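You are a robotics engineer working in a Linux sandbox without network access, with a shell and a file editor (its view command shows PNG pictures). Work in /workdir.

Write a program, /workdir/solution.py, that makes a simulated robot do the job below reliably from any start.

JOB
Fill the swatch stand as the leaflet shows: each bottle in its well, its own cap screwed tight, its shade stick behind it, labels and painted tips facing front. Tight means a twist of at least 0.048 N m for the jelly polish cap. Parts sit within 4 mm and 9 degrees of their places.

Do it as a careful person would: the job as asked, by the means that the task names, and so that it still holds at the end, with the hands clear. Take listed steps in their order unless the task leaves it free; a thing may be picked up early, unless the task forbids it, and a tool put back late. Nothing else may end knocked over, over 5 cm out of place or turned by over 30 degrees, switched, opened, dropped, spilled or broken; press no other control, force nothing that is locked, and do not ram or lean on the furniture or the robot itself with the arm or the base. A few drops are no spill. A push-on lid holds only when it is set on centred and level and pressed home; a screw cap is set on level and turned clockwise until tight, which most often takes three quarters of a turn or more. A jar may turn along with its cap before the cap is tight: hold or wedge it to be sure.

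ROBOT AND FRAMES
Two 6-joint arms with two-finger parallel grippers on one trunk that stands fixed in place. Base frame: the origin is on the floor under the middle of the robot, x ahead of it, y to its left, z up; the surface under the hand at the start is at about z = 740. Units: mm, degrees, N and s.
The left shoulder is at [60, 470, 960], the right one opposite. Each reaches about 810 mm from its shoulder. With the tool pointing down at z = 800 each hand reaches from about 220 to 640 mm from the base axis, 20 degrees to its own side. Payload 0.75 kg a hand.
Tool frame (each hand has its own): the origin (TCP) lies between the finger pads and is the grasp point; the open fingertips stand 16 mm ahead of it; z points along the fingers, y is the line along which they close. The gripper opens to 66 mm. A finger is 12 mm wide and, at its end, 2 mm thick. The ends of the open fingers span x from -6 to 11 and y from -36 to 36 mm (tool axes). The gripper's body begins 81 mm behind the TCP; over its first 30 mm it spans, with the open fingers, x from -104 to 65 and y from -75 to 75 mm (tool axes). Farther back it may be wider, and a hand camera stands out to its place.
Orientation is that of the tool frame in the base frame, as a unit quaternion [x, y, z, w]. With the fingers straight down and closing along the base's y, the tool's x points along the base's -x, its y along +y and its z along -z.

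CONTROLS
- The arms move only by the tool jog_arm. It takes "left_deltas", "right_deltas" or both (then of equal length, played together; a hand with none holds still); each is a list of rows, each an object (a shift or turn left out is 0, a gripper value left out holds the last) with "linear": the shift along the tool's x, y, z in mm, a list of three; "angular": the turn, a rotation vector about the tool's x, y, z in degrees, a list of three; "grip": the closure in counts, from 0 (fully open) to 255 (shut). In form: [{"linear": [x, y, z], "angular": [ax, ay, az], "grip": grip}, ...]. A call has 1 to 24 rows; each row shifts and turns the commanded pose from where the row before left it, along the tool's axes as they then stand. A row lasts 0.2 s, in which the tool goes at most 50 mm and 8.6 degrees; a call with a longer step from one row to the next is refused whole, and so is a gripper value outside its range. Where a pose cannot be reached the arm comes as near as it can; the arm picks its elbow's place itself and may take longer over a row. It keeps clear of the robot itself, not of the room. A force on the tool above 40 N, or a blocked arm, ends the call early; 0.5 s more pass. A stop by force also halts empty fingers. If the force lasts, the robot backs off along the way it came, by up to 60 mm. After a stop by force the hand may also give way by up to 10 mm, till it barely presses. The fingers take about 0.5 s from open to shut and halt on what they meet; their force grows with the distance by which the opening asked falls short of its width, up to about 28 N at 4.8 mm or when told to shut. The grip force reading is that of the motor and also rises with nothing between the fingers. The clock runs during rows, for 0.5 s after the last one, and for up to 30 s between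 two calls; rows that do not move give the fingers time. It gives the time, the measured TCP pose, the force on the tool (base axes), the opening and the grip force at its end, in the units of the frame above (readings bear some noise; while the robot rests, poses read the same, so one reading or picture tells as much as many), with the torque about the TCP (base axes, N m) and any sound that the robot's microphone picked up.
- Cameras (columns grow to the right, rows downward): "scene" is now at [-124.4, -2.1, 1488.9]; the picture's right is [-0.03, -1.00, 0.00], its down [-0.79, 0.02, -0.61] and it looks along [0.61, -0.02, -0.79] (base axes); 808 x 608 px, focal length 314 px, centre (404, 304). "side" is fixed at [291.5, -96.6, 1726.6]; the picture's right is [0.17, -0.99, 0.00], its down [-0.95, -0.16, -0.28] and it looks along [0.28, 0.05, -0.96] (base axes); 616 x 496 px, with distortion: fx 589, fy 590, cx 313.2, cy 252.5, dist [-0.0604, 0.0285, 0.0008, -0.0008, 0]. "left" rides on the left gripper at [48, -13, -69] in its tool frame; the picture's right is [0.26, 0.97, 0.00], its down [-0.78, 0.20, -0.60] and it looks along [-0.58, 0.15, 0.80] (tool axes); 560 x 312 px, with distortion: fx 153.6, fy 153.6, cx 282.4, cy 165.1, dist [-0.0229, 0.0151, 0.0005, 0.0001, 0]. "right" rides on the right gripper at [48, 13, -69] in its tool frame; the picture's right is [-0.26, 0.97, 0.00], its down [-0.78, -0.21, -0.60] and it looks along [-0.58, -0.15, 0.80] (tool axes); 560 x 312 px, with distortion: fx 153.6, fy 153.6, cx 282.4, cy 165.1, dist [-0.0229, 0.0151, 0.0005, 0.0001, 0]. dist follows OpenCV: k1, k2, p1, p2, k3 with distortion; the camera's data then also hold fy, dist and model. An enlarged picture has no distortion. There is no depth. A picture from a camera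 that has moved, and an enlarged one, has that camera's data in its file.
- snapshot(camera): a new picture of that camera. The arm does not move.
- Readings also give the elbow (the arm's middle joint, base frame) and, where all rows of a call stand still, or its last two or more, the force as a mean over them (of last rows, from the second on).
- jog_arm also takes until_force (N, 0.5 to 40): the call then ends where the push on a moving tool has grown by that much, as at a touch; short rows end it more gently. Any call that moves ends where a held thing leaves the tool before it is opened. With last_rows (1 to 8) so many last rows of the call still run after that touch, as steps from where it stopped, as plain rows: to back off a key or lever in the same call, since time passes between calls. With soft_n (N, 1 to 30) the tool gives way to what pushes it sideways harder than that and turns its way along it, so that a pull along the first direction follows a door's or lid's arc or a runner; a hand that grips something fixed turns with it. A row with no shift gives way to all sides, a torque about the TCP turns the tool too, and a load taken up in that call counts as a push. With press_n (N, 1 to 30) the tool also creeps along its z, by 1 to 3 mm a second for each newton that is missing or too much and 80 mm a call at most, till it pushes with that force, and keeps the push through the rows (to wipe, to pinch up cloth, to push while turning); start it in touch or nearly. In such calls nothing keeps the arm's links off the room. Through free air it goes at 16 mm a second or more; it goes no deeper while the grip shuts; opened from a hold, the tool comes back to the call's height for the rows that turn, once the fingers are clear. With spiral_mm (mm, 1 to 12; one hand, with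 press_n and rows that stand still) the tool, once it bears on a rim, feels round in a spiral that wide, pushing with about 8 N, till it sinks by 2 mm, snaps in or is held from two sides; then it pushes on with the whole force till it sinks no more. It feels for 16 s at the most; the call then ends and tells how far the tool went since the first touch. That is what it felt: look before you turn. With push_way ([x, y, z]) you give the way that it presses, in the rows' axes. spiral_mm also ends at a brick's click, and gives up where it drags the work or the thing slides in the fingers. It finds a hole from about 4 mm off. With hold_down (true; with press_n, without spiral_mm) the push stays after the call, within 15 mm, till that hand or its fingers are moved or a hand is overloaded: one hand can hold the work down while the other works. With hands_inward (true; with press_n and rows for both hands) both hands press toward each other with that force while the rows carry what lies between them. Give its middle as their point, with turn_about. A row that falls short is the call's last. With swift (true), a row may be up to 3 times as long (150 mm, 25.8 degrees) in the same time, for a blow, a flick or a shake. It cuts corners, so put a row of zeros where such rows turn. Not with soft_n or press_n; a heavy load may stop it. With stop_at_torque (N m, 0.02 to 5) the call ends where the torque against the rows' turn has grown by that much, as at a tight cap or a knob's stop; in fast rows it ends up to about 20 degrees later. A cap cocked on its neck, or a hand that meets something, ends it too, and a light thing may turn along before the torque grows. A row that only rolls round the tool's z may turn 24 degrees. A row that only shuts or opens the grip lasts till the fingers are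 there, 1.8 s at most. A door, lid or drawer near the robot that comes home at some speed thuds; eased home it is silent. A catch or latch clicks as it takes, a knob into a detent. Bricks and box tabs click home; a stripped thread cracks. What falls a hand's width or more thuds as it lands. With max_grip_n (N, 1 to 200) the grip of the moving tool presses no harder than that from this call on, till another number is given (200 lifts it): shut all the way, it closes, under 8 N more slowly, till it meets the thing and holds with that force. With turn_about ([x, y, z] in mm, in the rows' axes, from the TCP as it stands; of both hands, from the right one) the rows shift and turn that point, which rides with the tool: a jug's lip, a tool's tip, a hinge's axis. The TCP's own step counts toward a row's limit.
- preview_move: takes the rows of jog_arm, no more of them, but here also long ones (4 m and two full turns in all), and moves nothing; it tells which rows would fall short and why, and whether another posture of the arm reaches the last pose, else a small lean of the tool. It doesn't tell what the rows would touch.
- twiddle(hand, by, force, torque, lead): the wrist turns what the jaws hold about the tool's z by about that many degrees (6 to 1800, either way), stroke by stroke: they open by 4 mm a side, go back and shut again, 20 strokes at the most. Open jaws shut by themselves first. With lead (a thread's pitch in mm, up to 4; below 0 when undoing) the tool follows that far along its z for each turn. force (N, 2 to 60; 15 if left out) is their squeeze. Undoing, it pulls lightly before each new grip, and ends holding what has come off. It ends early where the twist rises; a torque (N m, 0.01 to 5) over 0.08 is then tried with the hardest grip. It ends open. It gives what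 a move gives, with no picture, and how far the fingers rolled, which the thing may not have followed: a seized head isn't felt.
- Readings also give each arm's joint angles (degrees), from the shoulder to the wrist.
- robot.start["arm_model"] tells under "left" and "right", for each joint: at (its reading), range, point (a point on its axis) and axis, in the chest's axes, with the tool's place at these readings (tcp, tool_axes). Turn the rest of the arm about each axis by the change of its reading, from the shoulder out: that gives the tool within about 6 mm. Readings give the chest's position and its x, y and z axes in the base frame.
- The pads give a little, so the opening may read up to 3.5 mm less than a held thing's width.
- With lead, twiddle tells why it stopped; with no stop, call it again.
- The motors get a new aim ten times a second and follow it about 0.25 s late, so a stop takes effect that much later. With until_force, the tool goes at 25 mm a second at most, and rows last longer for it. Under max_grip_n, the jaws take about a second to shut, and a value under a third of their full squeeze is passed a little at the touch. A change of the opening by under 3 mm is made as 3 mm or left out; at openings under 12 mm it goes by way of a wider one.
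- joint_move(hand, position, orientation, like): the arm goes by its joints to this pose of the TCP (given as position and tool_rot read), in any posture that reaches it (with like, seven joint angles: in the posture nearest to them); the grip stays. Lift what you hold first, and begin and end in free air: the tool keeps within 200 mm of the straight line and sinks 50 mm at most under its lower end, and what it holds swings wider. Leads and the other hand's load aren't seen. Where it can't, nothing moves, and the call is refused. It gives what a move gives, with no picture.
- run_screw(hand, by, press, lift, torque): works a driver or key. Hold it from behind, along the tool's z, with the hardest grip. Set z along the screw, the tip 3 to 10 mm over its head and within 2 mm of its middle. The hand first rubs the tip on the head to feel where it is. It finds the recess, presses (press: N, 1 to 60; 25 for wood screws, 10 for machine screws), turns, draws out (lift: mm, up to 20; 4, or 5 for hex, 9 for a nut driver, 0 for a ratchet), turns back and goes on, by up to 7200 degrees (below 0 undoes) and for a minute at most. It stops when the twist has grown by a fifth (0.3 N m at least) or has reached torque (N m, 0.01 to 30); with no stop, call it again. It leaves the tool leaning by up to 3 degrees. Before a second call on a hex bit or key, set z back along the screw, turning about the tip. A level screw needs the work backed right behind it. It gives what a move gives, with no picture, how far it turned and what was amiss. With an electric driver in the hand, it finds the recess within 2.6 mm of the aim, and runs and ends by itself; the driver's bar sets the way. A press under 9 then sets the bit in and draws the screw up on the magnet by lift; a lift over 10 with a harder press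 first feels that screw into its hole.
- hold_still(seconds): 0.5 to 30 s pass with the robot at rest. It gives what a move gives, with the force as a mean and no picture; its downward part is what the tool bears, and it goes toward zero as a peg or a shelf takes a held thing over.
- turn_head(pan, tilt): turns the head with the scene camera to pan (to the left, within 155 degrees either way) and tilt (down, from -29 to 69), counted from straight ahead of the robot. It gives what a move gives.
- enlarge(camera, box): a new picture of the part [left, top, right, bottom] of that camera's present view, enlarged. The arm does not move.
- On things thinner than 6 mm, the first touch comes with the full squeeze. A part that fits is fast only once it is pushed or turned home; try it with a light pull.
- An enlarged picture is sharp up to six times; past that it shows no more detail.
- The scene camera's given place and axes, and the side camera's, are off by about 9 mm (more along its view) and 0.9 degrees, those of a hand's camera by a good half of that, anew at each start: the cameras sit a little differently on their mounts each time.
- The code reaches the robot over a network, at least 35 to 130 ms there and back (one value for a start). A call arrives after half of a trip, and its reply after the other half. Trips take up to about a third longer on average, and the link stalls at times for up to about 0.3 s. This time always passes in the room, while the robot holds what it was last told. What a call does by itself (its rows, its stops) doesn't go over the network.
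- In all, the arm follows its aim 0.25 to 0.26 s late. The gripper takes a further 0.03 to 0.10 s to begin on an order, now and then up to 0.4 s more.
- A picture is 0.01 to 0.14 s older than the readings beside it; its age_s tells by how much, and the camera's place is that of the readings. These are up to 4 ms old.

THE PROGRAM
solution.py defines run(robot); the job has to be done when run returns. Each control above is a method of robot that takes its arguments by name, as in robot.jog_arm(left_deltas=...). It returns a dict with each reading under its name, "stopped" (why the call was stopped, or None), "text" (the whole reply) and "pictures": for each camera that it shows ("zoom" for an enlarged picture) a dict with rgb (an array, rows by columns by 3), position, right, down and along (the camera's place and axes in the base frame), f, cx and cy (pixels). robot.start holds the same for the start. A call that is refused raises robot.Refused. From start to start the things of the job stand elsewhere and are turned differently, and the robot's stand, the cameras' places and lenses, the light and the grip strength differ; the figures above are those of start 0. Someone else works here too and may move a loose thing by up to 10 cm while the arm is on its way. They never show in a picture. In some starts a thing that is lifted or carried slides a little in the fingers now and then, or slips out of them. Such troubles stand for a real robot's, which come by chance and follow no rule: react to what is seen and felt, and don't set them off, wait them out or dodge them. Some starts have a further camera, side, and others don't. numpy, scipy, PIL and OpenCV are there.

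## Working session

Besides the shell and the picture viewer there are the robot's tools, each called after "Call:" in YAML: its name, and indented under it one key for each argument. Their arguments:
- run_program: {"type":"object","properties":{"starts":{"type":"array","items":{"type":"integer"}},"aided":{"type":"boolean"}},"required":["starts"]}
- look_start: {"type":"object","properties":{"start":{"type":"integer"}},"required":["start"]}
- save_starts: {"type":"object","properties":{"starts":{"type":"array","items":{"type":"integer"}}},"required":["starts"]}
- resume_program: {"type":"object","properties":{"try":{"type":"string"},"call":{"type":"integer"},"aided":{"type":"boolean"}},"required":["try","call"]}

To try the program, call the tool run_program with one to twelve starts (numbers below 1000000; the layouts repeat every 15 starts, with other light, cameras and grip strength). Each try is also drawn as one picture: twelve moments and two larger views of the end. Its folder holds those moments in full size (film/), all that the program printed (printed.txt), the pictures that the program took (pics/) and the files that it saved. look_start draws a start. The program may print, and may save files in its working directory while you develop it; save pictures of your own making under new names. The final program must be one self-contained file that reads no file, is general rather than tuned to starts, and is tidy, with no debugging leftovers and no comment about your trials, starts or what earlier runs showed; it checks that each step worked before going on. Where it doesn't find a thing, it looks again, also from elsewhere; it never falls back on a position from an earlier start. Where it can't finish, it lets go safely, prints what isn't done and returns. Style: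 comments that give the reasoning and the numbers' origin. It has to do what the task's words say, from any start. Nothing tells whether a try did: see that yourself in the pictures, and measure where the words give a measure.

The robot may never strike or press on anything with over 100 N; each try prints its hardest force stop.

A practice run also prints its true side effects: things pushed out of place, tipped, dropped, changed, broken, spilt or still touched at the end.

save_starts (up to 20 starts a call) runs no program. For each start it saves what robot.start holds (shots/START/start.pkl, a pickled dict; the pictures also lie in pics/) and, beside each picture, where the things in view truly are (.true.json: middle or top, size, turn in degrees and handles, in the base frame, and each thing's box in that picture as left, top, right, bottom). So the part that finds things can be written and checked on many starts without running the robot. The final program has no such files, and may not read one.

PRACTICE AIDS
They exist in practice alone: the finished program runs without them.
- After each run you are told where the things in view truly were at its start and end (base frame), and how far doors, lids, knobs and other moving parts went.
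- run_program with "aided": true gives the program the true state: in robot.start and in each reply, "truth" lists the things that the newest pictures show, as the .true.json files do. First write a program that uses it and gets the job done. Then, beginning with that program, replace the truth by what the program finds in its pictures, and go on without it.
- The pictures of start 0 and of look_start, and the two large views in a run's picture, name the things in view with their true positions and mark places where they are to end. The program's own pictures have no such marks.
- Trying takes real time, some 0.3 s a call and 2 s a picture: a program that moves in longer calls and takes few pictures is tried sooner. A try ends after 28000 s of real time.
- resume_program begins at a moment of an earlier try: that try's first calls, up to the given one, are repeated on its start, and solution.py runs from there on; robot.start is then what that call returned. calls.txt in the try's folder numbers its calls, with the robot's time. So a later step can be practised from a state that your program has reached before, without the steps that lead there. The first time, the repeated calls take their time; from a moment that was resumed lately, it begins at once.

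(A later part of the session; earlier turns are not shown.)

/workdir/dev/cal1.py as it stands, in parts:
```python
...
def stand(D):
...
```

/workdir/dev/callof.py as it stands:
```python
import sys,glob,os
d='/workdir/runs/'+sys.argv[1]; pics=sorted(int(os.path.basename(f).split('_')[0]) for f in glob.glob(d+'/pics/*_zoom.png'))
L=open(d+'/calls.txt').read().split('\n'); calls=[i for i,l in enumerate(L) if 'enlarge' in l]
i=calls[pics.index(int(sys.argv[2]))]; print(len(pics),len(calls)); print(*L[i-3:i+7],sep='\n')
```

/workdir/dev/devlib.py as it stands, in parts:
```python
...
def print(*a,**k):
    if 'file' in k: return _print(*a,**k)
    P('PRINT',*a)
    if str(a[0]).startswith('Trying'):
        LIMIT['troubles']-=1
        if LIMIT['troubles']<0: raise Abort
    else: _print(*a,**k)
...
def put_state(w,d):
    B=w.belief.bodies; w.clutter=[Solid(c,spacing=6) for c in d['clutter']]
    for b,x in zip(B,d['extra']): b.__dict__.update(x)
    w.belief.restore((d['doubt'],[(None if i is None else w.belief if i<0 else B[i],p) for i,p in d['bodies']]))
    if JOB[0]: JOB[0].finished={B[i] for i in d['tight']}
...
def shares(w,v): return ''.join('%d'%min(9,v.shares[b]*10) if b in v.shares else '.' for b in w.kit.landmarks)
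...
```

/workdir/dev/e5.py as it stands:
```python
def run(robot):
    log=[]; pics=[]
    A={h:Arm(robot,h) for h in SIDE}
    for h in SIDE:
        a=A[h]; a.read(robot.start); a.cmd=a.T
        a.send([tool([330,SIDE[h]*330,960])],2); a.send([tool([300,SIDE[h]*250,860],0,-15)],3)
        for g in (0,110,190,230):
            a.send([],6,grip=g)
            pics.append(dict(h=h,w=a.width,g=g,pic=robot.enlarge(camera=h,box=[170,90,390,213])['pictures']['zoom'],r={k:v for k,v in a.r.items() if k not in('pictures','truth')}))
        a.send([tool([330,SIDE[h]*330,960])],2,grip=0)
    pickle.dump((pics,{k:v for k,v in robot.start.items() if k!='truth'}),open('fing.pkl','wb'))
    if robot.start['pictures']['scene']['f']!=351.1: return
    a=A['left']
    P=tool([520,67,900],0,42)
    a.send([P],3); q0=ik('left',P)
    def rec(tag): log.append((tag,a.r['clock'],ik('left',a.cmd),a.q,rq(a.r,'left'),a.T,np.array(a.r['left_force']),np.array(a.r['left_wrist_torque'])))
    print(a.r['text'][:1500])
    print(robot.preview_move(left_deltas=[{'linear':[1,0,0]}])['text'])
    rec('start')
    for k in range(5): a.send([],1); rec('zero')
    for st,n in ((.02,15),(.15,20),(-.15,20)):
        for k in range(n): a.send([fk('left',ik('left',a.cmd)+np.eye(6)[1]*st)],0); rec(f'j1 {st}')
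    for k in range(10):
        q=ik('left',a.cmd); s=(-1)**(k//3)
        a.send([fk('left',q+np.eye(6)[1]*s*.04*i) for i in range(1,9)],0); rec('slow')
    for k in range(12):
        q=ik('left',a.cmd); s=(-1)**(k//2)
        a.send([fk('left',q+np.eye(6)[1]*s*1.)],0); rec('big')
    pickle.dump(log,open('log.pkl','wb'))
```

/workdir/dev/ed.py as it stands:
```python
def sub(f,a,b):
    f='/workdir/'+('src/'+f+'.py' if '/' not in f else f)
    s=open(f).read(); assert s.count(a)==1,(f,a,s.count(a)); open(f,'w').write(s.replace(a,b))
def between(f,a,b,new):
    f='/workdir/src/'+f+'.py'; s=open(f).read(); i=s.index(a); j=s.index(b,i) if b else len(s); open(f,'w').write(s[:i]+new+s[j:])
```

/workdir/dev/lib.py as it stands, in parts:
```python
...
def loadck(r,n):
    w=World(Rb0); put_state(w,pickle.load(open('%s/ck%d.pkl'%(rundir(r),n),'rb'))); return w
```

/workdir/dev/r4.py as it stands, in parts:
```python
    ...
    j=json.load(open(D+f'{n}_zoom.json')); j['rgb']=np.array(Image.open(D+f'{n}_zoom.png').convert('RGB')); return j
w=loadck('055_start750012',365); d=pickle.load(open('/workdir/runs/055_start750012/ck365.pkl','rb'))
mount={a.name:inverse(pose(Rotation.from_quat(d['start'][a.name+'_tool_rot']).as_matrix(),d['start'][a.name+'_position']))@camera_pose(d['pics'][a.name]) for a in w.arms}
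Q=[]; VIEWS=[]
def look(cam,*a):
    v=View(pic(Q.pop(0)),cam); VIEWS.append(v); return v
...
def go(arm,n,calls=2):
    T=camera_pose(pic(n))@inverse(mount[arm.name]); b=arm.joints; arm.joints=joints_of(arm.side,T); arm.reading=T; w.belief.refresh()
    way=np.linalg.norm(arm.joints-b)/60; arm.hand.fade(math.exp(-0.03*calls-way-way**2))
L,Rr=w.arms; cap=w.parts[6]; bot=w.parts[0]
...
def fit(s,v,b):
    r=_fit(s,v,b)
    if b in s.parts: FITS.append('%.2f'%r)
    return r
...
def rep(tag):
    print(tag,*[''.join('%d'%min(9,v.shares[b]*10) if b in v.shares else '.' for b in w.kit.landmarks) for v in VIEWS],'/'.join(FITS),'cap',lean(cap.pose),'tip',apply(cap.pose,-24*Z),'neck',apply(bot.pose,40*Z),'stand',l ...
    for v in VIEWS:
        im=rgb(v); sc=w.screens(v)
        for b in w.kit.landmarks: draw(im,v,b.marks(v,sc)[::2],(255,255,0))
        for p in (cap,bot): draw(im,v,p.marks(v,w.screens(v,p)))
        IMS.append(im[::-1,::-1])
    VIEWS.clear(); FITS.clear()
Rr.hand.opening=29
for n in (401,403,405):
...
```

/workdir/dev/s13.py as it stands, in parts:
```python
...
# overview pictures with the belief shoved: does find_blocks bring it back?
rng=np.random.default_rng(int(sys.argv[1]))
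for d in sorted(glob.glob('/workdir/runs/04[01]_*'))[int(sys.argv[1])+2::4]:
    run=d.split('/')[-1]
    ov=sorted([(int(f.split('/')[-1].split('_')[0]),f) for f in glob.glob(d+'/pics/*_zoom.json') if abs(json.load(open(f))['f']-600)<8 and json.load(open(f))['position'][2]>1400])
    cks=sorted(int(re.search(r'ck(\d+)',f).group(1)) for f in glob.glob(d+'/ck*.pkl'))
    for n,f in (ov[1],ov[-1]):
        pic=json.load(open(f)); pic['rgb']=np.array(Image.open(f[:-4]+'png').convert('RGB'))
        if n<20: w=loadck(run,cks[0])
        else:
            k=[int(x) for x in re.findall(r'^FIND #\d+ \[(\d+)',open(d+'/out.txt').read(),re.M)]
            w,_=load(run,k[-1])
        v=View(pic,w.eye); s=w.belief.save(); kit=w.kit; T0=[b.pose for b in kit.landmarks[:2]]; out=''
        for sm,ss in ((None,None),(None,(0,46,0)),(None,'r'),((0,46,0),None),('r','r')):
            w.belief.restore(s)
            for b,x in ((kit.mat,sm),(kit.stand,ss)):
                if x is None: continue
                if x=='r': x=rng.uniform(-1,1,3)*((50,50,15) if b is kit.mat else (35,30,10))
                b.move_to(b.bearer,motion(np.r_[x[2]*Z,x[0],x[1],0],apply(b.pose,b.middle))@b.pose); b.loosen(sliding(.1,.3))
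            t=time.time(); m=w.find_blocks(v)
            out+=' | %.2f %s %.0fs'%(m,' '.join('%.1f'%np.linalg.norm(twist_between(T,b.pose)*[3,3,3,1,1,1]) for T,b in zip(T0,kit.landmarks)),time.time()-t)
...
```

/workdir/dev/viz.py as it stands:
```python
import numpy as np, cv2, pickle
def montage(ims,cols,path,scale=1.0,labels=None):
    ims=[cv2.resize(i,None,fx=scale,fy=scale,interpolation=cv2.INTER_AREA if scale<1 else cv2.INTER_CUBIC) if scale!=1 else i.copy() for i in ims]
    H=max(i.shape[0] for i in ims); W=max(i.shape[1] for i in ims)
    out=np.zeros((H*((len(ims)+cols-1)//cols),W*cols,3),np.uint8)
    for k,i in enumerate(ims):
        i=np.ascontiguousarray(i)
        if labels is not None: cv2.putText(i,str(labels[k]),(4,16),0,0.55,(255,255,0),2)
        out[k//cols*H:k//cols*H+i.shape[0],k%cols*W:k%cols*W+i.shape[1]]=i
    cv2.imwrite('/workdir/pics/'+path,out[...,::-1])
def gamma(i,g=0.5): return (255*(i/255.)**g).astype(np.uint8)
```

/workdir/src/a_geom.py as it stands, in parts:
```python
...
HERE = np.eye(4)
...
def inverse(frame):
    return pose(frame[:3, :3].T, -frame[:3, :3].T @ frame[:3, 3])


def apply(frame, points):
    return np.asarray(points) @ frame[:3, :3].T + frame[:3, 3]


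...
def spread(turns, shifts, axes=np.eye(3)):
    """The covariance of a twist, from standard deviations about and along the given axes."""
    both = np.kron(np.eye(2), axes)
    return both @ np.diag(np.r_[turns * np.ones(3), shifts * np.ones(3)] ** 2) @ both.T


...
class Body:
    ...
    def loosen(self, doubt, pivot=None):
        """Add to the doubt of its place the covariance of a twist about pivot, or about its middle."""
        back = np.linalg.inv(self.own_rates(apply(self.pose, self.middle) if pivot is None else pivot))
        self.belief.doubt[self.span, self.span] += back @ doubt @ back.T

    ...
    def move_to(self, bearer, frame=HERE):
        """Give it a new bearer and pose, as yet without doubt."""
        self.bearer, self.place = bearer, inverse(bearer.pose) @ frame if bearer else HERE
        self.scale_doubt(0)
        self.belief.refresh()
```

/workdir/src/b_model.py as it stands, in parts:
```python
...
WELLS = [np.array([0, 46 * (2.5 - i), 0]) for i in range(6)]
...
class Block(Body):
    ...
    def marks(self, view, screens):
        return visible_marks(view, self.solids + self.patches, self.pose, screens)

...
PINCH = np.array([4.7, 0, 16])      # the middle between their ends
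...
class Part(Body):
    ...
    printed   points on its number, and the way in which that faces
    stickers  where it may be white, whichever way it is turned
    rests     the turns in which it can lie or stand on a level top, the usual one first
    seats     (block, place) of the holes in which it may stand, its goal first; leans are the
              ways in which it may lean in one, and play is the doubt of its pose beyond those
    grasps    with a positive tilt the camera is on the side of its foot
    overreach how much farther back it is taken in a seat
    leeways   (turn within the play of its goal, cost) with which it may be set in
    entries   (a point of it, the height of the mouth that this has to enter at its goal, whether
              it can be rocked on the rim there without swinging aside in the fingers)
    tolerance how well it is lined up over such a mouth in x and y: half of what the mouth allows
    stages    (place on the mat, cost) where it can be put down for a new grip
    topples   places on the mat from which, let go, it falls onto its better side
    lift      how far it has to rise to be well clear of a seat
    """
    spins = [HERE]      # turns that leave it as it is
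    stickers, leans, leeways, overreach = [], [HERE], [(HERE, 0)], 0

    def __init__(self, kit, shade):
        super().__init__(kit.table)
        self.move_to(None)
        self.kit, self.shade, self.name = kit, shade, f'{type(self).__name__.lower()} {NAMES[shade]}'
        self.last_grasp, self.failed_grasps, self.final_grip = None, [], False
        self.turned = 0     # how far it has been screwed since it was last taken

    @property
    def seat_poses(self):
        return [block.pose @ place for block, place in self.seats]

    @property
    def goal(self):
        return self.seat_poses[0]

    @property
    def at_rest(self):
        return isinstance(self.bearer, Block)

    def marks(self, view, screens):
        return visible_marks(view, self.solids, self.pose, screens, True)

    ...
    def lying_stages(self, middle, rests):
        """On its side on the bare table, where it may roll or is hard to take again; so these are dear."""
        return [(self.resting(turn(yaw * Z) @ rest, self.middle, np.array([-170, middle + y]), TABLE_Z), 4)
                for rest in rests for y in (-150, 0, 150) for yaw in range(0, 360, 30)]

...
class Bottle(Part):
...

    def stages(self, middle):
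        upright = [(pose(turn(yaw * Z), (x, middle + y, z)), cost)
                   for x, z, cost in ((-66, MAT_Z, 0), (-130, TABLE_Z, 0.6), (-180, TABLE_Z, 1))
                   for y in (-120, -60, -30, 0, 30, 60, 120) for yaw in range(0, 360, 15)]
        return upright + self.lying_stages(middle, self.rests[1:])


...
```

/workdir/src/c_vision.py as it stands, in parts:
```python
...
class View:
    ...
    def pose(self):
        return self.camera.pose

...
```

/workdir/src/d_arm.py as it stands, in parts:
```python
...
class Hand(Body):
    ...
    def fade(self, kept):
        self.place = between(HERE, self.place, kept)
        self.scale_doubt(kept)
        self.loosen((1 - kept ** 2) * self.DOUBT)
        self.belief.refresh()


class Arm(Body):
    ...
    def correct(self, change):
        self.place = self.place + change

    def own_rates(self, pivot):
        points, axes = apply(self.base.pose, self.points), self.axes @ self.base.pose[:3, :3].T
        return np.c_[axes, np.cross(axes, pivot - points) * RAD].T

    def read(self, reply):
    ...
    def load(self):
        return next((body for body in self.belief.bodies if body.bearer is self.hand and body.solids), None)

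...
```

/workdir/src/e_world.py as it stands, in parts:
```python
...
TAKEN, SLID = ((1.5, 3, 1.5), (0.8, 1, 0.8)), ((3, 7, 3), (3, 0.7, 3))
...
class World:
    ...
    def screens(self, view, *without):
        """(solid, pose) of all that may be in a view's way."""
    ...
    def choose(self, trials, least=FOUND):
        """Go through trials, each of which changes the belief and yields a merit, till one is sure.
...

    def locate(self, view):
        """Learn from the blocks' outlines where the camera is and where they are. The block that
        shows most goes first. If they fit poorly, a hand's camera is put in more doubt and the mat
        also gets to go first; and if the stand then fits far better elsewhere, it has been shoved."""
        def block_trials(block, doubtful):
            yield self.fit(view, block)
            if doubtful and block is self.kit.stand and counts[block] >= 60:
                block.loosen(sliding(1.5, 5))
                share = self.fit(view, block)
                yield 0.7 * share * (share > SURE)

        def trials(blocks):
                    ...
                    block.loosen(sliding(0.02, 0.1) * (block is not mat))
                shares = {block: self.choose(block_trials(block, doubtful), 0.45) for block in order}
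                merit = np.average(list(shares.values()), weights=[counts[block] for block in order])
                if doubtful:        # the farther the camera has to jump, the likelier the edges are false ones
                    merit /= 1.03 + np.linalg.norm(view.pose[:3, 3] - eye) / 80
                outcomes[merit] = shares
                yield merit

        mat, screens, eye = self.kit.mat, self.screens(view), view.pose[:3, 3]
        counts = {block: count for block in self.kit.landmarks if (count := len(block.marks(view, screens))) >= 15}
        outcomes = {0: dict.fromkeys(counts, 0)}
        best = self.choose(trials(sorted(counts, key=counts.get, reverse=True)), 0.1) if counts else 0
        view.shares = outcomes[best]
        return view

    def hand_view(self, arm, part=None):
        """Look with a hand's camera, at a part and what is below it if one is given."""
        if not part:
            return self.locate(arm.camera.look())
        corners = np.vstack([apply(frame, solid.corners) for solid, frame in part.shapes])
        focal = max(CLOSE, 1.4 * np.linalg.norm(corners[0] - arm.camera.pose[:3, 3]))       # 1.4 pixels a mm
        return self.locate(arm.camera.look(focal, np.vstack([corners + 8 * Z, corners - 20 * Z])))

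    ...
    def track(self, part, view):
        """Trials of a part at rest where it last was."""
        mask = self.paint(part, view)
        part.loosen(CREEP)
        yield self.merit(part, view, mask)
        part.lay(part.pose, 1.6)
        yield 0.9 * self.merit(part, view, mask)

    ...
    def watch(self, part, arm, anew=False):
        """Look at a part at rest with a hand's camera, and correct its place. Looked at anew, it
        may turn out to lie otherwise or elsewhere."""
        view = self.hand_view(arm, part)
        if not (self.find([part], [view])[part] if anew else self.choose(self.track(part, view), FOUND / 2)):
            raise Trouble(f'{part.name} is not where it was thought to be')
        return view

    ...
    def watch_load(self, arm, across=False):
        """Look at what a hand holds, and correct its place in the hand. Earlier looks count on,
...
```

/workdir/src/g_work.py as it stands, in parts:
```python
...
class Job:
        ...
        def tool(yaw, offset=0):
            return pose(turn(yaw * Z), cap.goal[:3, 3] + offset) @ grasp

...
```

```bash
cd /workdir/dev; python - <<'E'
s=open('r4.py').read()
s=s.replace("w=loadck('055_start750012',365);","w=loadck('p048_start750012',350);")
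s=s[:s.index("Rr.hand.opening=29")]+'''
rng=np.random.default_rng(int(sys.argv[1]))
def rep(tag):
    print(tag,*[''.join('%d'%min(9,v.shares[b]*10) if b in v.shares else '.' for b in w.kit.landmarks) for v in VIEWS],(apply(cap.pose,-24*Z)-apply(bot.pose,40*Z))[:2].round(1),end=' | '); VIEWS.clear()
for trial in range(8):
    put_state(w,pickle.load(open('/workdir/runs/p048_start750012/ck350.pkl','rb')))
    w.belief.correct(rng.multivariate_normal(np.zeros(len(w.belief.doubt)),w.belief.doubt,check_valid='ignore')*1.0)
    Rr.hand.opening=29
    for n in (401,403,405):
        go(Rr,n); Q.append(n); w.watch(cap,Rr)
    Rr.hand.opening=15.2; cap.move_to(Rr.hand,cap.pose); cap.loosen(spread(*TAKEN,Rr.tool[:3,:3]),apply(Rr.tool,PINCH))
    go(Rr,408); Q.append(408); w.watch_load(Rr); VIEWS.clear()
    go(L,412); L.hand.fade(0); L.hand.loosen(spread(2,5))
    for n in (411,414,421,424):
        go(Rr,n); Q[:]=[n,n+1]; v=w.watch_load(Rr,True)
        if n==411: print('%.2f'%w.choose(w.track(bot,v)),end=' ')
        rep(n)
    print(flush=True)
'''
open('r5.py','w').write(s)
E
OMP_NUM_THREADS=1 python r5.py 1 & OMP_NUM_THREADS=1 python r5.py 2 > /tmp/o2; wait; cat /tmp/o2
```

```text
0.00 411 98.6. 98.6. [ 1.2 -1.5] | 414 96.5. 98.6. [-0.4  2.3] | 421 96.6. 98.5. [-3.2  4.3] | 424 96.7. 98.6. [-1.5  6.4] | 
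0.00 411 98.6. 98.6. [ 2.1 -1.2] | 414 96.5. 98.6. [0.4 2.6] | 421 96.5. 98.5. [-2.3  4.6] | 424 97.7. 98.6. [-0.7  6.6] | 
0.00 411 98.6. 98.6. [ 1.  -1.6] | 414 96.6. 98.7. [-0.7  2.3] | 421 96.6. 98.5. [-3.4  4.3] | 424 96.7. 98.6. [-1.8  6.4] | 
0.00 411 98.6. 98.6. [ 3.2 -0.9] | 414 96.5. 98.6. [1.5 3. ] | 421 96.5. 98.5. [-1.3  5.1] | 424 97.7. 98.5. [0.4 7. ] | 
0.00 411 98.6. 98.6. [ 1.9 -1.1] | 414 96.5. 98.7. [0.2 2.8] | 421 96.6. 99.5. [-2.5  4.5] | 424 96.7. 98.6. [-0.9  7. ] | 
0.00 411 97.6. 98.6. [ 0.6 -1.9] | 414 95.7. 98.6. [-0.7  1.3] | 421 96.6. 99.5. [-3.7  3.9] | 424 96.7. 98.6. [-2.2  6.2] | 
0.00 411 98.6. 98.6. [ 0.9 -1.7] | 414 96.6. 98.7. [-0.8  2.1] | 421 96.5. 98.5. [-3.6  4.2] | 424 96.7. 98.6. [-1.9  6.2] | 
0.00 411 98.6. 98.6. [ 2.3 -1.5] | 414 96.5. 98.6. [0.6 2.3] | 421 96.5. 98.5. [-2.1  4.4] | 424 96.7. 98.6. [-0.4  6.4] | 
0.00 411 98.6. 98.6. [ 0.6 -1.1] | 414 95.7. 98.6. [-0.4  1.4] | 421 96.6. 98.5. [-3.6  4.3] | 424 96.7. 98.6. [-2.1  6.7] | 
0.00 411 98.6. 98.6. [ 2.  -0.5] | 414 96.5. 98.6. [0.3 3.5] | 421 96.5. 99.5. [-2.4  5.3] | 424 97.7. 98.5. [-0.7  7.3] | 
0.00 411 98.6. 98.6. [ 2.9 -1.2] | 414 96.7. 98.6. [ 2.7 -0.5] | 421 95.6. 99.5. [-1.3  4. ] | 424 96.7. 98.6. [0.1 6.7] | 
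0.00 411 97.6. 98.6. [ 1.9 -1.3] | 414 96.5. 98.6. [0.2 2.8] | 421 96.5. 98.5. [-2.6  4.8] | 424 96.7. 98.5. [-1.   6.9] | 
0.00 411 98.6. 98.6. [ 1.2 -1.2] | 414 96.7. 98.6. [-0.   1.8] | 421 96.6. 98.5. [-3.   4.2] | 424 96.7. 98.6. [-1.4  6.5] | 
0.00 411 98.6. 98.6. [ 0.  -1.5] | 414 96.5. 98.6. [-1.6  2.4] | 421 96.6. 98.5. [-4.4  4.4] | 424 96.6. 98.6. [-2.7  6.4] | 
0.00 411 98.5. 98.6. [ 2.6 -1.3] | 414 95.7. 98.7. [1.7 0.8] | 421 96.6. 99.6. [-1.7  4.3] | 424 96.7. 98.6. [-0.2  6.7] | 
0.00 411 98.6. 98.6. [ 1.3 -1.3] | 414 96.6. 98.7. [-0.4  2.6] | 421 96.6. 98.5. [-3.1  4.5] | 424 96.7. 98.6. [-1.5  6.8] | 
```

```bash
cd /workdir/dev; cat > r6.py <<'E'
from lib import *
for n in (147,149,151):
    w,v=load('p048_start750012',n); arm=w.arms[1]; cap=w.parts[6]; p=apply(cap.pose,-24*Z)
    print(arm.joints,p); print(arm.own_rates(p)[3:])
w,v=load('055_start750012',159); arm=w.arms[1]; print(arm.joints,arm.surplus,arm.ways)
w,v=load('055_start750012',161); arm=w.arms[1]; print(arm.joints,arm.surplus,arm.ways)
w,v=load('055_start750012',124); arm=w.arms[1]; print(arm.joints); print(arm.own_rates(w.parts[4].pose[:3,3])[3:])
w,v=load('055_start750012',25); arm=w.arms[0]; print(arm.joints); print(arm.own_rates(w.parts[0].pose[:3,3])[3:])
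E
python r6.py; python - <<'E'
import pickle
d=pickle.load(open('/workdir/shots/0/start.pkl','rb'))
for j in d['arm_model']['right']['joints']: print(j)
E
```

```text
[ 39.8   61.35  49.    68.2   20.22 -73.27] [ -0.85 118.25  32.62]
[[ -9.43  -1.91  -3.15  -0.59  -3.75  -0.68]
 [  9.26  -1.7   -2.75   1.23   1.34   0.39]
 [ -0.06 -13.2   -8.12   1.04  -0.98  -0.  ]]
[ 40.02  62.63  48.31  68.83  20.27 -73.79] [ -3.22 120.32  21.81]
[[ -9.46  -2.05  -3.2   -0.58  -3.76  -0.68]
 [  9.21  -1.83  -2.81   1.23   1.34   0.39]
 [ -0.06 -13.2   -8.08   1.04  -0.93  -0.  ]]
[ 39.65  63.4   48.54  77.73  20.68 -83.5 ] [ -1.41 122.01  18.96]
[[ -9.49  -2.1   -3.2   -0.41  -3.69  -0.69]
 [  9.25  -1.85  -2.77   1.13   1.71   0.38]
 [ -0.06 -13.23  -8.09   1.12  -0.41  -0.01]]
[ 39.47  60.67  50.29  70.49  20.44 -75.9 ] [ 0.01 -0.   -0.08 -0.03  0.13  0.08] [-1.  1. -1. -1.  1.  1.]
[ 39.43  61.47  49.86  70.08  21.2  -75.9 ] [-0.01  0.1  -0.25  0.25  0.17 -0.25] [-1.  1. -1. -1.  1.  1.]
[ 39.91  51.49  62.36 -29.39  46.28  59.2 ]
[[ -6.25  -2.22  -4.12  -2.13  -1.8    0.  ]
 [  9.24  -2.03  -3.63   1.68  -3.47   0.29]
 [ -0.06 -11.09  -6.37  -1.26  -1.02  -0.  ]]
[ 42.79  58.2   49.41 -27.01  51.65  60.9 ]
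[[ -6.96  -2.17  -3.54  -2.27  -1.72  -0.01]
 [ -9.34   2.14   3.44  -1.75   3.48  -0.33]
 [ -0.04 -11.56  -6.56  -1.4   -1.09  -0.01]]Traceback (most recent call last):
  File "<stdin>", line 3, in <module>
KeyError: 'joints'
```

```bash
cd /workdir/dev; python - <<'E'
s=open('r5.py').read()
s=s.replace("(apply(cap.pose,-24*Z)-apply(bot.pose,40*Z))[:2].round(1),end=' | '); VIEWS.clear()","'/'.join(FITS[-6:]),(apply(cap.pose,-24*Z)-apply(w.kit.stand.pose,WELLS[0]))[:2].round(1),'cam',apply(inverse(w.kit.stand.pose),Rr.camera.pose[:3,3]).round(1),'inhand',apply(inverse(Rr.camera.pose),apply(cap.pose,-24*Z)).round(1),end=' | '); VIEWS.clear(); FITS.clear()")
s=s.replace("(411,414,421,424)","(411,414)").replace("range(8)","range(12)").replace("VIEWS.clear()\n    go(L","VIEWS.clear(); FITS.clear()\n    go(L")
open('r5.py','w').write(s)
E
OMP_NUM_THREADS=1 python r5.py 3 & OMP_NUM_THREADS=1 python r5.py 2 > /tmp/o2; wait; cat /tmp/o2
```

```text
0.00 411 98.6. 98.6. 0.89/0.73/0.86/0.67 [ 1.7 -1.2] cam [-51.   47.1  83.2] inhand [-13.2 -55.6  78. ] | 414 95.7. 98.6. 0.90/0.71 [0.8 1.2] cam [-53.   49.1  76.6] inhand [-13.1 -55.8  78.1] | 
0.00 411 98.6. 98.6. 0.88/0.74/0.89/0.74/0.86/0.69 [ 1.8 -1.3] cam [-51.   47.2  83.1] inhand [-13.2 -55.6  77.9] | 414 96.5. 98.6. 0.88/0.71/0.89/0.69/0.89/0.67 [0.1 2.6] cam [-53.8  50.8  76.9] inhand [-13.1 -55.6  78. ] | 
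0.00 411 98.6. 98.6. 0.89/0.73/0.91/0.75 [ 1.8 -1.5] cam [-50.7  46.8  83.1] inhand [-13.2 -55.6  77.9] | 414 96.6. 98.6. 0.88/0.71/0.89/0.70/0.91/0.69 [0.1 2.4] cam [-53.5  50.5  76.9] inhand [-13.1 -55.6  78. ] | 
0.00 411 98.6. 98.6. 0.89/0.73/0.81/0.67 [ 1.7 -1.2] cam [-51.2  47.3  83.1] inhand [-13.2 -55.6  78. ] | 414 96.5. 98.6. 0.88/0.72/0.89/0.69/0.89/0.68 [0.  2.6] cam [-53.9  50.8  77. ] inhand [-13.1 -55.7  78. ] | 
0.00 411 97.6. 98.6. 0.89/0.74/0.78/0.69 [ 1.7 -1.3] cam [-51.2  47.   83.2] inhand [-13.2 -55.6  78.1] | 414 96.5. 98.6. 0.89/0.71/0.89/0.70/0.88/0.72 [0.  2.5] cam [-54.   50.6  77.1] inhand [-13.1 -55.7  78.2] | 
0.00 411 98.6. 98.6. 0.89/0.73/0.84/0.67 [ 1.7 -1.1] cam [-51.   47.3  83.1] inhand [-13.2 -55.6  77.9] | 414 96.5. 99.7. 0.89/0.71/0.89/0.70/0.89/0.74 [-0.   2.9] cam [-53.8  51.1  77. ] inhand [-13.1 -55.6  77.9] | 
0.00 411 98.6. 98.6. 0.89/0.72/0.72/0.69 [ 1.8 -1.3] cam [-50.9  47.1  83.2] inhand [-13.2 -55.6  77.9] | 414 96.7. 98.6. 0.49/0.71/0.86/0.48/0.88/0.52 [-1.2 -2.8] cam [-54.6  45.   78.2] inhand [-13.1 -55.7  78. ] | 
0.00 411 98.6. 98.6. 0.89/0.74/0.81/0.67 [ 1.7 -1.2] cam [-51.   47.1  83.1] inhand [-13.2 -55.6  78. ] | 414 96.5. 98.6. 0.88/0.71/0.89/0.70/0.89/0.71 [0.1 2.6] cam [-53.8  50.7  76.9] inhand [-13.1 -55.7  78.1] | 
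0.00 411 96.7. 98.6. 0.87/0.69/0.85/0.52/0.76/0.86 [ 3.1 -4.1] cam [-49.   43.8  81.6] inhand [-13.1 -55.6  77.7] | 414 95.6. 98.6. 0.90/0.73 [0.7 1.5] cam [-52.7  49.5  76.3] inhand [-13.  -55.6  77.8] | 
0.00 411 97.5. 98.6. 0.88/0.73/0.71/0.69 [ 1.7 -1.2] cam [-51.   47.   83.1] inhand [-13.2 -55.6  78. ] | 414 96.5. 99.6. 0.88/0.72/0.89/0.70/0.89/0.67 [0.  2.7] cam [-53.8  50.7  77. ] inhand [-13.1 -55.7  78.1] | 
0.00 411 97.6. 98.6. 0.88/0.72/0.81/0.69 [ 1.7 -1.1] cam [-51.   47.2  83.2] inhand [-13.2 -55.6  77.9] | 414 96.7. 98.6. 0.90/0.71 [0.5 1.8] cam [-53.3  49.9  76.9] inhand [-13.1 -55.7  78. ] | 
0.00 411 98.6. 98.6. 0.89/0.74/0.84/0.67 [ 1.7 -1.2] cam [-51.   47.1  83.2] inhand [-13.2 -55.6  78. ] | 414 96.5. 98.6. 0.89/0.69/0.89/0.68/0.89/0.78 [0.  2.8] cam [-53.8  50.9  77. ] inhand [-13.1 -55.7  78. ] | 
0.00 411 98.6. 98.6. 0.89/0.72/0.81/0.67 [ 1.7 -1.2] cam [-51.   47.2  83.1] inhand [-13.2 -55.6  78. ] | 414 95.7. 98.6. 0.90/0.72 [0.7 1.3] cam [-53.1  49.3  76.7] inhand [-13.1 -55.7  78.1] | 
0.00 411 98.6. 98.6. 0.89/0.73/0.86/0.64 [ 1.8 -1.1] cam [-51.1  47.3  83.1] inhand [-13.2 -55.6  78. ] | 414 96.5. 98.6. 0.89/0.71/0.89/0.70/0.89/0.69 [0.  2.8] cam [-53.8  51.   77. ] inhand [-13.1 -55.6  78. ] | 
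0.00 411 98.6. 98.6. 0.89/0.74/0.84/0.69 [ 1.8 -1.4] cam [-51.   46.9  83.2] inhand [-13.2 -55.6  78. ] | 414 96.7. 98.6. 0.79/0.67/0.86/0.62/0.85/0.60 [ 1.6 -0.7] cam [-51.6  46.4  75.6] inhand [-13.1 -55.8  78.2] | 
0.00 411 97.6. 98.6. 0.89/0.74/0.86/0.78 [ 1.9 -1.7] cam [-51.   46.8  83.2] inhand [-13.2 -55.7  78.1] | 414 96.5. 98.6. 0.86/0.71/0.89/0.69/0.89/0.72 [0.2 2.4] cam [-53.9  50.5  77.1] inhand [-13.1 -55.7  78.2] | 
0.00 411 98.6. 98.6. 0.88/0.75/0.89/0.76/0.61/0.67 [ 1.8 -1. ] cam [-51.2  47.7  83.5] inhand [-13.2 -55.6  77.9] | 414 96.7. 98.6. 0.90/0.69/0.87/0.65/0.88/0.62 [0.5 1.9] cam [-53.4  50.1  77. ] inhand [-13.1 -55.7  78.1] | 
0.00 411 98.6. 98.6. 0.89/0.72/0.81/0.69 [ 1.7 -1.3] cam [-51.1  47.1  83.2] inhand [-13.2 -55.6  77.9] | 414 96.5. 98.6. 0.89/0.72 [0.  2.6] cam [-53.9  50.8  76.9] inhand [-13.1 -55.7  78. ] | 
0.00 411 98.5. 98.6. 0.89/0.72/0.84/0.72 [ 1.9 -1.5] cam [-50.8  47.   83.2] inhand [-13.2 -55.6  77.9] | 414 95.7. 98.7. 0.89/0.72 [1.  0.7] cam [-52.4  48.3  76.2] inhand [-13.1 -55.7  78. ] | 
0.00 411 98.6. 98.6. 0.89/0.74/0.81/0.72 [ 1.8 -1.4] cam [-51.   46.9  83.2] inhand [-13.2 -55.6  78.1] | 414 96.6. 98.7. 0.88/0.71/0.89/0.71/0.90/0.71 [0.1 2.5] cam [-53.8  50.5  77. ] inhand [-13.1 -55.7  78.2] | 
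0.00 411 98.6. 98.6. 0.89/0.72/0.78/0.72 [ 1.7 -1.2] cam [-51.1  47.1  83.2] inhand [-13.2 -55.6  78. ] | 414 96.5. 98.6. 0.88/0.72/0.89/0.69/0.89/0.76 [0.  2.7] cam [-53.9  50.8  77. ] inhand [-13.1 -55.7  78.1] | 
0.00 411 98.5. 98.6. 0.89/0.72/0.69/0.61 [ 1.7 -1.1] cam [-51.1  47.3  83.3] inhand [-13.2 -55.6  78. ] | 414 95.7. 98.6. 0.78/0.73/0.88/0.47/0.87/0.65 [ 1.6 -0.8] cam [-51.6  46.3  75.5] inhand [-13.1 -55.8  78.1] | 
0.00 411 97.6. 98.6. 0.88/0.74/0.84/0.78 [ 1.9 -1.7] cam [-50.9  46.5  83. ] inhand [-13.2 -55.6  78.1] | 414 96.7. 98.6. 0.65/0.70/0.87/0.48/0.86/0.51 [ 1.7 -1.2] cam [-51.6  45.7  75.7] inhand [-13.1 -55.8  78.4] | 
0.00 411 98.6. 98.6. 0.89/0.72/0.81/0.75 [ 1.7 -1.4] cam [-51.   47.   83.1] inhand [-13.2 -55.6  77.9] | 414 96.5. 98.6. 0.88/0.72/0.89/0.70/0.89/0.70 [0.1 2.5] cam [-53.8  50.6  76.9] inhand [-13.1 -55.7  78. ] | 
```

```bash
cd /workdir/dev; cat > /tmp/e.py <<'E'
from ed import *
sub('e_world','''    def locate(self, view):
        """Learn from the blocks' outlines where the camera is and where they are. The block that
        shows most goes first. If they fit poorly, a hand's camera is put in more doubt and the mat
        also gets to go first; and if the stand then fits far better elsewhere, it has been shoved."""''',
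'''    def locate(self, view, *guides):
        """Learn from the outlines of the blocks, and of any parts that guide, where the camera is and
        where they are. The one that shows most goes first. If they fit poorly, a hand's camera is put in
        more doubt and the mat also gets to go first; and if the stand then fits far better elsewhere,
        it has been shoved."""''')
sub('e_world','''        counts = {block: count for block in self.kit.landmarks if (count := len(block.marks(view, screens))) >= 15}
''','''        counts = {block: count for block in (*self.kit.landmarks, *guides)
                  if (count := len(block.marks(view, self.screens(view, *guides)))) >= 15}
''')
sub('e_world','''        mat, screens, eye = self.kit.mat, self.screens(view), view.pose[:3, 3]
''','''        mat, eye = self.kit.mat, view.pose[:3, 3]
''')
sub('e_world','''        return self.locate(arm.camera.look(focal, np.vstack([corners + 8 * Z, corners - 20 * Z])))''',
'''        return self.locate(arm.camera.look(focal, np.vstack([corners + 8 * Z, corners - 20 * Z])), *part.guides)''')
sub('b_model','''    entries   (a point''','''    guides    parts that show better than the blocks where its goal is
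    entries   (a point''')
sub('b_model','''    stickers, leans, leeways, overreach = [], [HERE], [(HERE, 0)], 0''','''    stickers, leans, leeways, overreach, guides = [], [HERE], [(HERE, 0)], 0, []''')
sub('b_model','''    def stages(self, middle):
        return self.lying_stages(middle, self.rests[:1])''','''    @property
    def guides(self):
        near = not self.at_rest and np.linalg.norm((self.pose - self.goal)[:3, 3]) < 60
        return [self.bottle] if near else []

    def stages(self, middle):
        return self.lying_stages(middle, self.rests[:1])''')
E
PYTHONPATH=. python /tmp/e.py; sed -i "s/for b in w.kit.landmarks) for v in VIEWS/for b in w.kit.landmarks+[bot]) for v in VIEWS/; s/    if b in s.parts: FITS/    if b is cap: FITS/" r5.py;  OMP_NUM_THREADS=1 python r5.py 3 & OMP_NUM_THREADS=1 python r5.py 2 > /tmp/o2; wait; cat /tmp/o2
```

```text
0.00 411 98.6.8 98.6.9 0.89/0.74 [ 1.8 -1.5] cam [-50.8  46.9  83.1] inhand [-13.2 -55.6  77.8] | 414 96.6.8 99.6.9 0.88/0.71/0.89/0.71/0.89/0.76 [0.1 2.4] cam [-53.5  50.6  76.9] inhand [-13.1 -55.6  77.8] | 
0.00 411 98.6.9 98.6.9 0.89/0.71/0.88/0.76/0.89/0.76 [ 1.8 -1.4] cam [-50.8  47.1  83.1] inhand [-13.2 -55.5  77.8] | 414 96.5.8 98.6.9 0.88/0.71/0.89/0.69/0.89/0.69 [0.1 2.5] cam [-53.5  50.9  76.9] inhand [-13.1 -55.6  77.7] | 
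0.00 411 98.6.8 98.6.9 0.89/0.73 [ 1.8 -1.6] cam [-50.6  46.8  83.1] inhand [-13.2 -55.6  77.8] | 414 96.6.9 98.6.9 0.88/0.70/0.89/0.71/0.89/0.71 [0.2 2.3] cam [-53.4  50.5  76.9] inhand [-13.1 -55.6  77.8] | 
0.00 411 98.6.8 98.6.9 0.89/0.71/0.88/0.76/0.89/0.77 [ 1.8 -1.5] cam [-50.9  47.1  83. ] inhand [-13.2 -55.5  77.7] | 414 96.5.8 98.6.9 0.88/0.71/0.89/0.71/0.89/0.70 [0.1 2.4] cam [-53.6  50.8  76.9] inhand [-13.1 -55.6  77.8] | 
0.00 411 97.6.8 98.6.9 0.89/0.72 [ 1.8 -1.6] cam [-50.9  46.7  83.1] inhand [-13.2 -55.6  78. ] | 414 97.5.8 98.6.9 0.88/0.72/0.89/0.71/0.90/0.79 [0.1 2.3] cam [-53.8  50.5  77. ] inhand [-13.1 -55.7  78. ] | 
0.00 411 98.6.8 98.5.9 0.88/0.74 [ 1.8 -1.6] cam [-50.6  46.9  82.9] inhand [-13.1 -55.5  77.7] | 414 96.5.8 98.7.9 0.88/0.68/0.89/0.69/0.89/0.67 [0.1 2.4] cam [-53.3  50.7  76.7] inhand [-13.  -55.5  77.6] | 
0.00 411 98.6.6 98.6.9 0.89/0.72 [ 1.8 -1.6] cam [-50.7  46.8  83.1] inhand [-13.1 -55.6  77.8] | 414 96.5.8 98.6.9 0.88/0.70/0.89/0.73/0.91/0.71 [0.1 2.3] cam [-53.5  50.6  76.9] inhand [-13.1 -55.6  77.8] | 
0.00 411 98.6.8 98.6.9 0.88/0.72 [ 1.8 -1.5] cam [-50.8  46.8  83. ] inhand [-13.2 -55.6  77.9] | 414 96.5.8 98.6.9 0.88/0.70/0.89/0.70/0.89/0.70 [0.1 2.5] cam [-53.5  50.7  76.8] inhand [-13.1 -55.6  77.8] | 
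0.00 411 96.7.6 98.6.9 0.53/0.66/0.86/0.52/0.86/0.52 [ 2.5 -2.9] cam [-52.6  42.9  85.3] inhand [-13.9 -58.7  81.3] | 414 96.7.6 98.6.9 0.86/0.43/0.86/0.40/0.86/0.55 [0.3 2.1] cam [-56.4  48.2  80.3] inhand [-14.  -58.7  81.5] | 
0.00 411 97.5.7 98.6.9 0.88/0.72 [ 1.7 -1.4] cam [-51.   46.9  83.2] inhand [-13.2 -55.6  78. ] | 414 96.5.8 98.6.9 0.88/0.72/0.89/0.70/0.89/0.67 [-0.   2.6] cam [-53.8  50.7  77. ] inhand [-13.1 -55.7  78. ] | 
0.00 411 97.6.7 98.6.9 0.88/0.72 [ 1.8 -1.4] cam [-50.7  47.   83.1] inhand [-13.1 -55.5  77.8] | 414 96.5.8 98.6.9 0.88/0.70/0.89/0.70/0.89/0.74 [0.1 2.6] cam [-53.4  50.8  76.8] inhand [-13.  -55.6  77.7] | 
0.00 411 98.6.8 98.6.9 0.89/0.74 [ 1.8 -1.5] cam [-50.7  47.   83.1] inhand [-13.2 -55.6  77.8] | 414 96.5.8 98.6.9 0.88/0.69/0.89/0.69/0.89/0.68 [0.1 2.6] cam [-53.4  50.8  76.8] inhand [-13.1 -55.6  77.7] | 
0.00 411 98.6.8 98.6.9 0.88/0.72 [ 1.9 -1.7] cam [-50.6  46.8  82.9] inhand [-13.1 -55.5  77.8] | 414 96.5.8 98.6.9 0.88/0.70/0.89/0.71/0.89/0.69 [0.2 2.3] cam [-53.4  50.5  76.8] inhand [-13.  -55.6  77.8] | 
0.00 411 98.6.8 98.6.9 0.88/0.73 [ 1.9 -1.6] cam [-50.7  46.9  83. ] inhand [-13.1 -55.6  77.8] | 414 96.5.8 98.6.9 0.88/0.70/0.89/0.72/0.91/0.71 [0.2 2.3] cam [-53.5  50.6  76.8] inhand [-13.1 -55.6  77.8] | 
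0.00 411 98.6.8 98.6.9 0.89/0.74 [ 1.8 -1.7] cam [-50.8  46.6  83.1] inhand [-13.2 -55.6  77.9] | 414 96.5.8 98.6.9 0.88/0.69/0.89/0.72/0.89/0.70 [0.1 2.3] cam [-53.6  50.4  76.9] inhand [-13.1 -55.7  77.9] | 
0.00 411 97.6.8 98.6.9 0.89/0.74 [ 2.  -1.9] cam [-50.8  46.5  83.2] inhand [-13.2 -55.6  77.9] | 414 96.6.8 98.6.9 0.89/0.70/0.89/0.72/0.89/0.70 [0.2 2.2] cam [-53.6  50.4  77. ] inhand [-13.1 -55.7  78. ] | 
0.00 411 98.6.6 98.6.9 0.89/0.71/0.88/0.76/0.89/0.77 [ 1.9 -1.4] cam [-50.9  47.3  83.2] inhand [-13.2 -55.5  77.7] | 414 96.5.8 98.6.9 0.88/0.70/0.89/0.72/0.89/0.73 [0.2 2.4] cam [-53.6  50.8  76.9] inhand [-13.1 -55.6  77.8] | 
0.00 411 98.6.8 98.6.9 0.89/0.72 [ 1.8 -1.7] cam [-50.8  46.7  83. ] inhand [-13.2 -55.6  77.8] | 414 96.5.8 98.6.9 0.88/0.71/0.89/0.71/0.91/0.71 [0.1 2.3] cam [-53.6  50.6  76.8] inhand [-13.1 -55.6  77.8] | 
0.00 411 98.5.8 98.6.9 0.89/0.72 [ 1.8 -1.6] cam [-50.7  46.8  83.2] inhand [-13.1 -55.6  77.8] | 414 96.5.8 98.7.9 0.88/0.71/0.89/0.74/0.89/0.76 [0.2 2.3] cam [-53.5  50.6  77. ] inhand [-13.1 -55.6  77.8] | 
0.00 411 98.6.7 98.6.9 0.89/0.72 [ 1.8 -1.7] cam [-50.8  46.6  83.1] inhand [-13.2 -55.6  77.9] | 414 96.5.8 98.7.9 0.88/0.72/0.89/0.71/0.89/0.76 [0.1 2.3] cam [-53.6  50.4  76.9] inhand [-13.1 -55.6  78. ] | 
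0.00 411 98.6.8 98.6.9 0.89/0.71/0.88/0.76/0.88/0.79 [ 1.8 -1.5] cam [-50.8  46.9  83.1] inhand [-13.2 -55.6  77.8] | 414 96.5.8 98.6.9 0.88/0.71/0.89/0.71/0.89/0.70 [0.1 2.4] cam [-53.6  50.7  76.9] inhand [-13.1 -55.6  77.9] | 
0.00 411 98.5.6 98.6.9 0.89/0.72 [ 1.8 -1.5] cam [-50.7  46.8  83. ] inhand [-13.1 -55.5  77.8] | 414 96.5.8 98.6.9 0.88/0.70/0.89/0.69/0.89/0.68 [0.1 2.4] cam [-53.4  50.7  76.7] inhand [-13.  -55.6  77.7] | 
0.00 411 97.6.8 98.6.9 0.88/0.74 [ 2.  -1.9] cam [-50.7  46.3  82.9] inhand [-13.2 -55.6  78. ] | 414 97.5.8 98.6.9 0.88/0.71/0.89/0.71/0.89/0.70 [0.2 2.2] cam [-53.5  50.3  76.8] inhand [-13.1 -55.7  78. ] | 
0.00 411 98.6.8 98.6.9 0.88/0.72 [ 1.8 -1.4] cam [-50.8  47.   83.1] inhand [-13.2 -55.6  77.9] | 414 96.5.8 98.6.9 0.88/0.71/0.89/0.71/0.89/0.76 [0.1 2.5] cam [-53.5  50.7  77. ] inhand [-13.1 -55.6  77.9] | 
```

```bash
cd /workdir; python dev/post.py 048_start750011 215; awk '/^TAKE bottle 02/{f=1} f' runs/p048_start750011/out.txt | cut -c1-200 | head -60; python dev/callof.py 048_start750011 104 >/dev/null; sed -n 88,180p runs/048_start750011/calls.txt | awk '{printf "%s%.1f ", substr($4,1,1), $2-p; p=$2}'
```

```text
ABORT
TAKE bottle 02 Coral  #70 clock 0 real 39 cpu 27 stand [-0.6  0.4  0.2]
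 plan left tilt 60 res 34 elbow 96 [-61. 190. -24.  -0.   0.   1.]  cpu 0.2
   nudge [89:3]
  see 22 #72 78.7. 3.7 0.92 d [ 0.1  0.   1.  -0.1 -0.4  0. ] at [-60.9 189.8 -24.   -0.1  -0.1   2. ] 
   nudge (-0.1 -0.3 -0) [92:1]
  see 23 #74 96.4. 0.5 0.79/0.77 d [ 0.  -0.1  0.  -0.2  0.   0.2] at [-61.1 189.8 -23.8  -0.1  -0.1   2. ] 
   nudge (-0.1 -0.2 -0) [94:2]
  glance 24 98.5. 4.1
  shut 19.91 0.00
   nudge [98:2]
  held 25 #79 88.7. 2.2 0.76/0.72/0.78 d [-0.7 -0.  -0.4  0.6 -0.3 -1. ] at [-60.5 189.5   3.1  -0.2   0.5   1.7] 
PUT bottle 02 Coral  #79 clock 0 real 46 cpu 31 stand [-0.6  0.5  0.2]
 plan left tilt 59 res 1 elbow 44 [ -1.  70. -13.   0.   0.   0.] final cpu 0.2
   nudge [100:0] [101:1]
  held 26 27 #82 .6.5. 2.0 97.7. 0.8 0.93/0.68 d [-0.3  0.5 -1.7 -0.8 -0.8 -1.9] at [-1.8 66.3 20.1  0.8  0.2 -1.2] 
   nudge (0.1 0.1 0) [104:2] [105:0]
  held 28 29 #85 .7.9. 1.6 97.7. 0.1 0.92/0.67/0.95/0.49/0.93/0.46 d [-1.1  0.4  1.7 -1.3 -0.6 -1. ] at [-1.2 67.8  4.1  0.4  1.   1.9] 
   nudge (0.1 0.0 0) v(-0.4 1.0 -3.9) [111:5] [112:0]
  held 30 31 #89 .8.8. 5.2 98.7. 0.2 0.86/0.62/0.89/0.56/0.89/0.48 d [-1.  -0.3  2.4  0.4 -0.4  5.3] at [-0.8 70.3  1.3  0.1  0.5  2.6] 
   nudge ^(0.9 -1.1 8.4) (0.1 0.1 0) v(-0.4 1.0 -4.0) [123:17] [124:0]
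  held 32 33 #94 .7.5. 17.0 97.7. 0.2 1.00/0.67 d [-2.  -0.7  2.8  1.6 -5.2 16.4] at [ 0.3 65.6 12.4 -0.4  1.5  3. ] 
   nudge ^(2.0 -5.6 19.5) (0.1 0.1 0) v(-2.2 1.1 -4.0) [133:15] [134:0]
  held 34 35 #99 .7.5. 15.3 97.7. 0.1 0.80/0.67/0.99/0.76/0.99/0.75 d [-1.2 -3.3  1.   3.5 -2.8 15.2] at [ 0.5 68.  11.2 -2.9  0.7  1.2] 
   nudge ^(2.1 -3.1 18.3) (0.1 0.1 0) v(1.8 0.3 -0.8) w(1.8 0.3 -0.8) w(1.9 0.3 -0.8) [144:23] [145:0]
  held 36 37 #106 .6.8. 23.2 97.7. 0.1 0.99/0.81 d [-1.6 -3.1  1.3  3.1 -5.1 23.3] at [ 4.1 64.9 22.5 -2.9  1.3  1.6] 
   nudge ^(5.9 -6.1 29.6) (0.1 0.1 0) v(0.2 -0.1 0.4) w(0.2 -0.0 0.4) w(0.2 -0.0 0.5) [156:22] [157:0]
  held 38 39 #113 .6.7. 22.9 97.7. 0.1 1.00/0.77 d [-1.8 -2.5  0.7  2.9 -5.5 22.8] at [ 2.  64.  23.3 -2.4  1.6  0.9] 
   nudge ^(3.8 -6.9 30.3) (0.1 0.0 0) v(-0.0 1.7 -1.2) w(-0.0 1.7 -1.2) w(-0.0 1.7 -1.2) [167:21] [168:0]
  held 40 41 #120 .6.5. 21.0 97.7. 0.0 0.99/0.77 d [-1.7 -2.1  1.1  3.1 -4.7 21. ] at [ 2.1 66.5 19.9 -1.9  1.4  1.3] 
   nudge ^(3.9 -4.5 26.9) (1.2 -1.9 9) (1.1 -1.9 8) (1.1 -1.8 8) (1.0 -1.8 8) v(1.4 -3.8 10.7) w(1.4 -3.8 10.7) w(1.4 -3.8 10.7) [179:7] [180:0]
  held 42 43 #130 .6.6. 6.9 97.7. 0.0 0.99/0.80 d [-0.8 -1.3  0.6  1.  -1.3  7. ] at [ 1.4 64.5 17.7 -1.6  1.4  0.8] 
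   nudge ^(3.2 -6.6 24.8) (0.1 0.0 0) v(-4.0 0.9 -3.5) [190:15] [191:0]
  held 44 45 #135 .7.7. 14.7 97.7. 0.0 0.99/0.64 d [-1.3 -1.8  1.3  3.7 -3.1 14.6] at [-1.3 67.4 11.1 -1.5  0.8  1.5] 
   nudge ^(0.6 -3.7 18.2) (1.5 -2.6 12) (1.4 -2.5 11) (1.4 -2.5 11) (1.4 -2.5 11) v(5.4 -3.1 13.7) w(5.4 -3.1 13.7) w(5.4 -3.1 13.7) [201:6] [202:0]
  held 46 47 #145 .6.8. 5.9 97.7. 0.1 0.97/0.81 d [-0.5 -0.9  0.5  0.  -0.9  5.8] at [ 4.3 65.6 19.5 -1.4  1.3  0.8] 
   nudge ^(6.1 -5.3 26.5)
  ENTERED 64
PRINT Trying again, since bottle 02 Coral does not go in.
RECOVER  #146 clock 0 real 71 cpu 45 stand [-0.8  0.6  0.1]
LOOK_ROUND  #150 clock 0 real 71 cpu 45 stand [-0.8  0.6  0.1]
FIND #157 [48, 49, 50] b1:20 b3:8[  7 296 -24   0   0 105] b4:10[-61 280 -24   0   0   0] b5:9[-11 190 -24   0   0   3] b6:9[-61 235 -24   0   0   1] c1:9 c2:10 c3:9 c4:10 c5:8 c6:8 s1:8 s2:9 s3:8 s4:
PUT bottle 02 Coral  #157 clock 0 real 80 cpu 49 stand [-0.9  0.4  0.2]
 plan left tilt 57 res 28 elbow 68 [-66.  96. -24.   0.   0.   0.]  cpu 0.2
  held #160 0.97/0.81/0.92/0.98/0.87/0.88/0.80/0.91/0.99/0.91/0.93/1.00/1.00/0.95/0.86/0.93/0.92/0.99/0.86/0.85/1.00/0.99/0.97/1.00/1.00/1.00/0.91/0.94/0.92/0.88/0.87/0.90/0.89/1.00/0.95/0.27/0.91 d [
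ABORT
END #160 clock 0 real 81 cpu 50 pics 60
j162.1 j3.1 j3.2 e0.1 e0.8 j2.0 j2.8 j2.8 j2.8 j2.8 j1.5 j3.2 j3.2 e0.1 e0.7 j2.0 j2.8 j2.8 j1.6 j3.2 j3.1 e0.1 e0.7 j1.8 j2.8 j2.5 j2.6 j2.6 j1.6 j3.1 j3.2 e0.1 e0.8 j1.8 j3.0 j2.6 j2.6 j2.5 j1.6 j3.2 j3.2 e0.0 e0.8 j1.9 j3.0 j2.7 j2.8 j2.8 j1.5 j3.2 j3.2 e0.1 e0.5 j1.8 j2.8 j2.5 j2.6 j2.8 j1.6 j3.1 j3.2 e0.1 e0.6 j1.7 j2.8 j2.7 j2.8 j2.8 j1.6 j3.1 j3.2 e0.1 e0.6 j1.7 j2.8 j2.8 j2.8 j2.8 j1.6 j3.3 j3.2 e0.0 e0.8 j1.7 j0.7 j3.2 j0.8 j0.9 j5.5 j4.4 j0.8 e0.1 e0.4 
```

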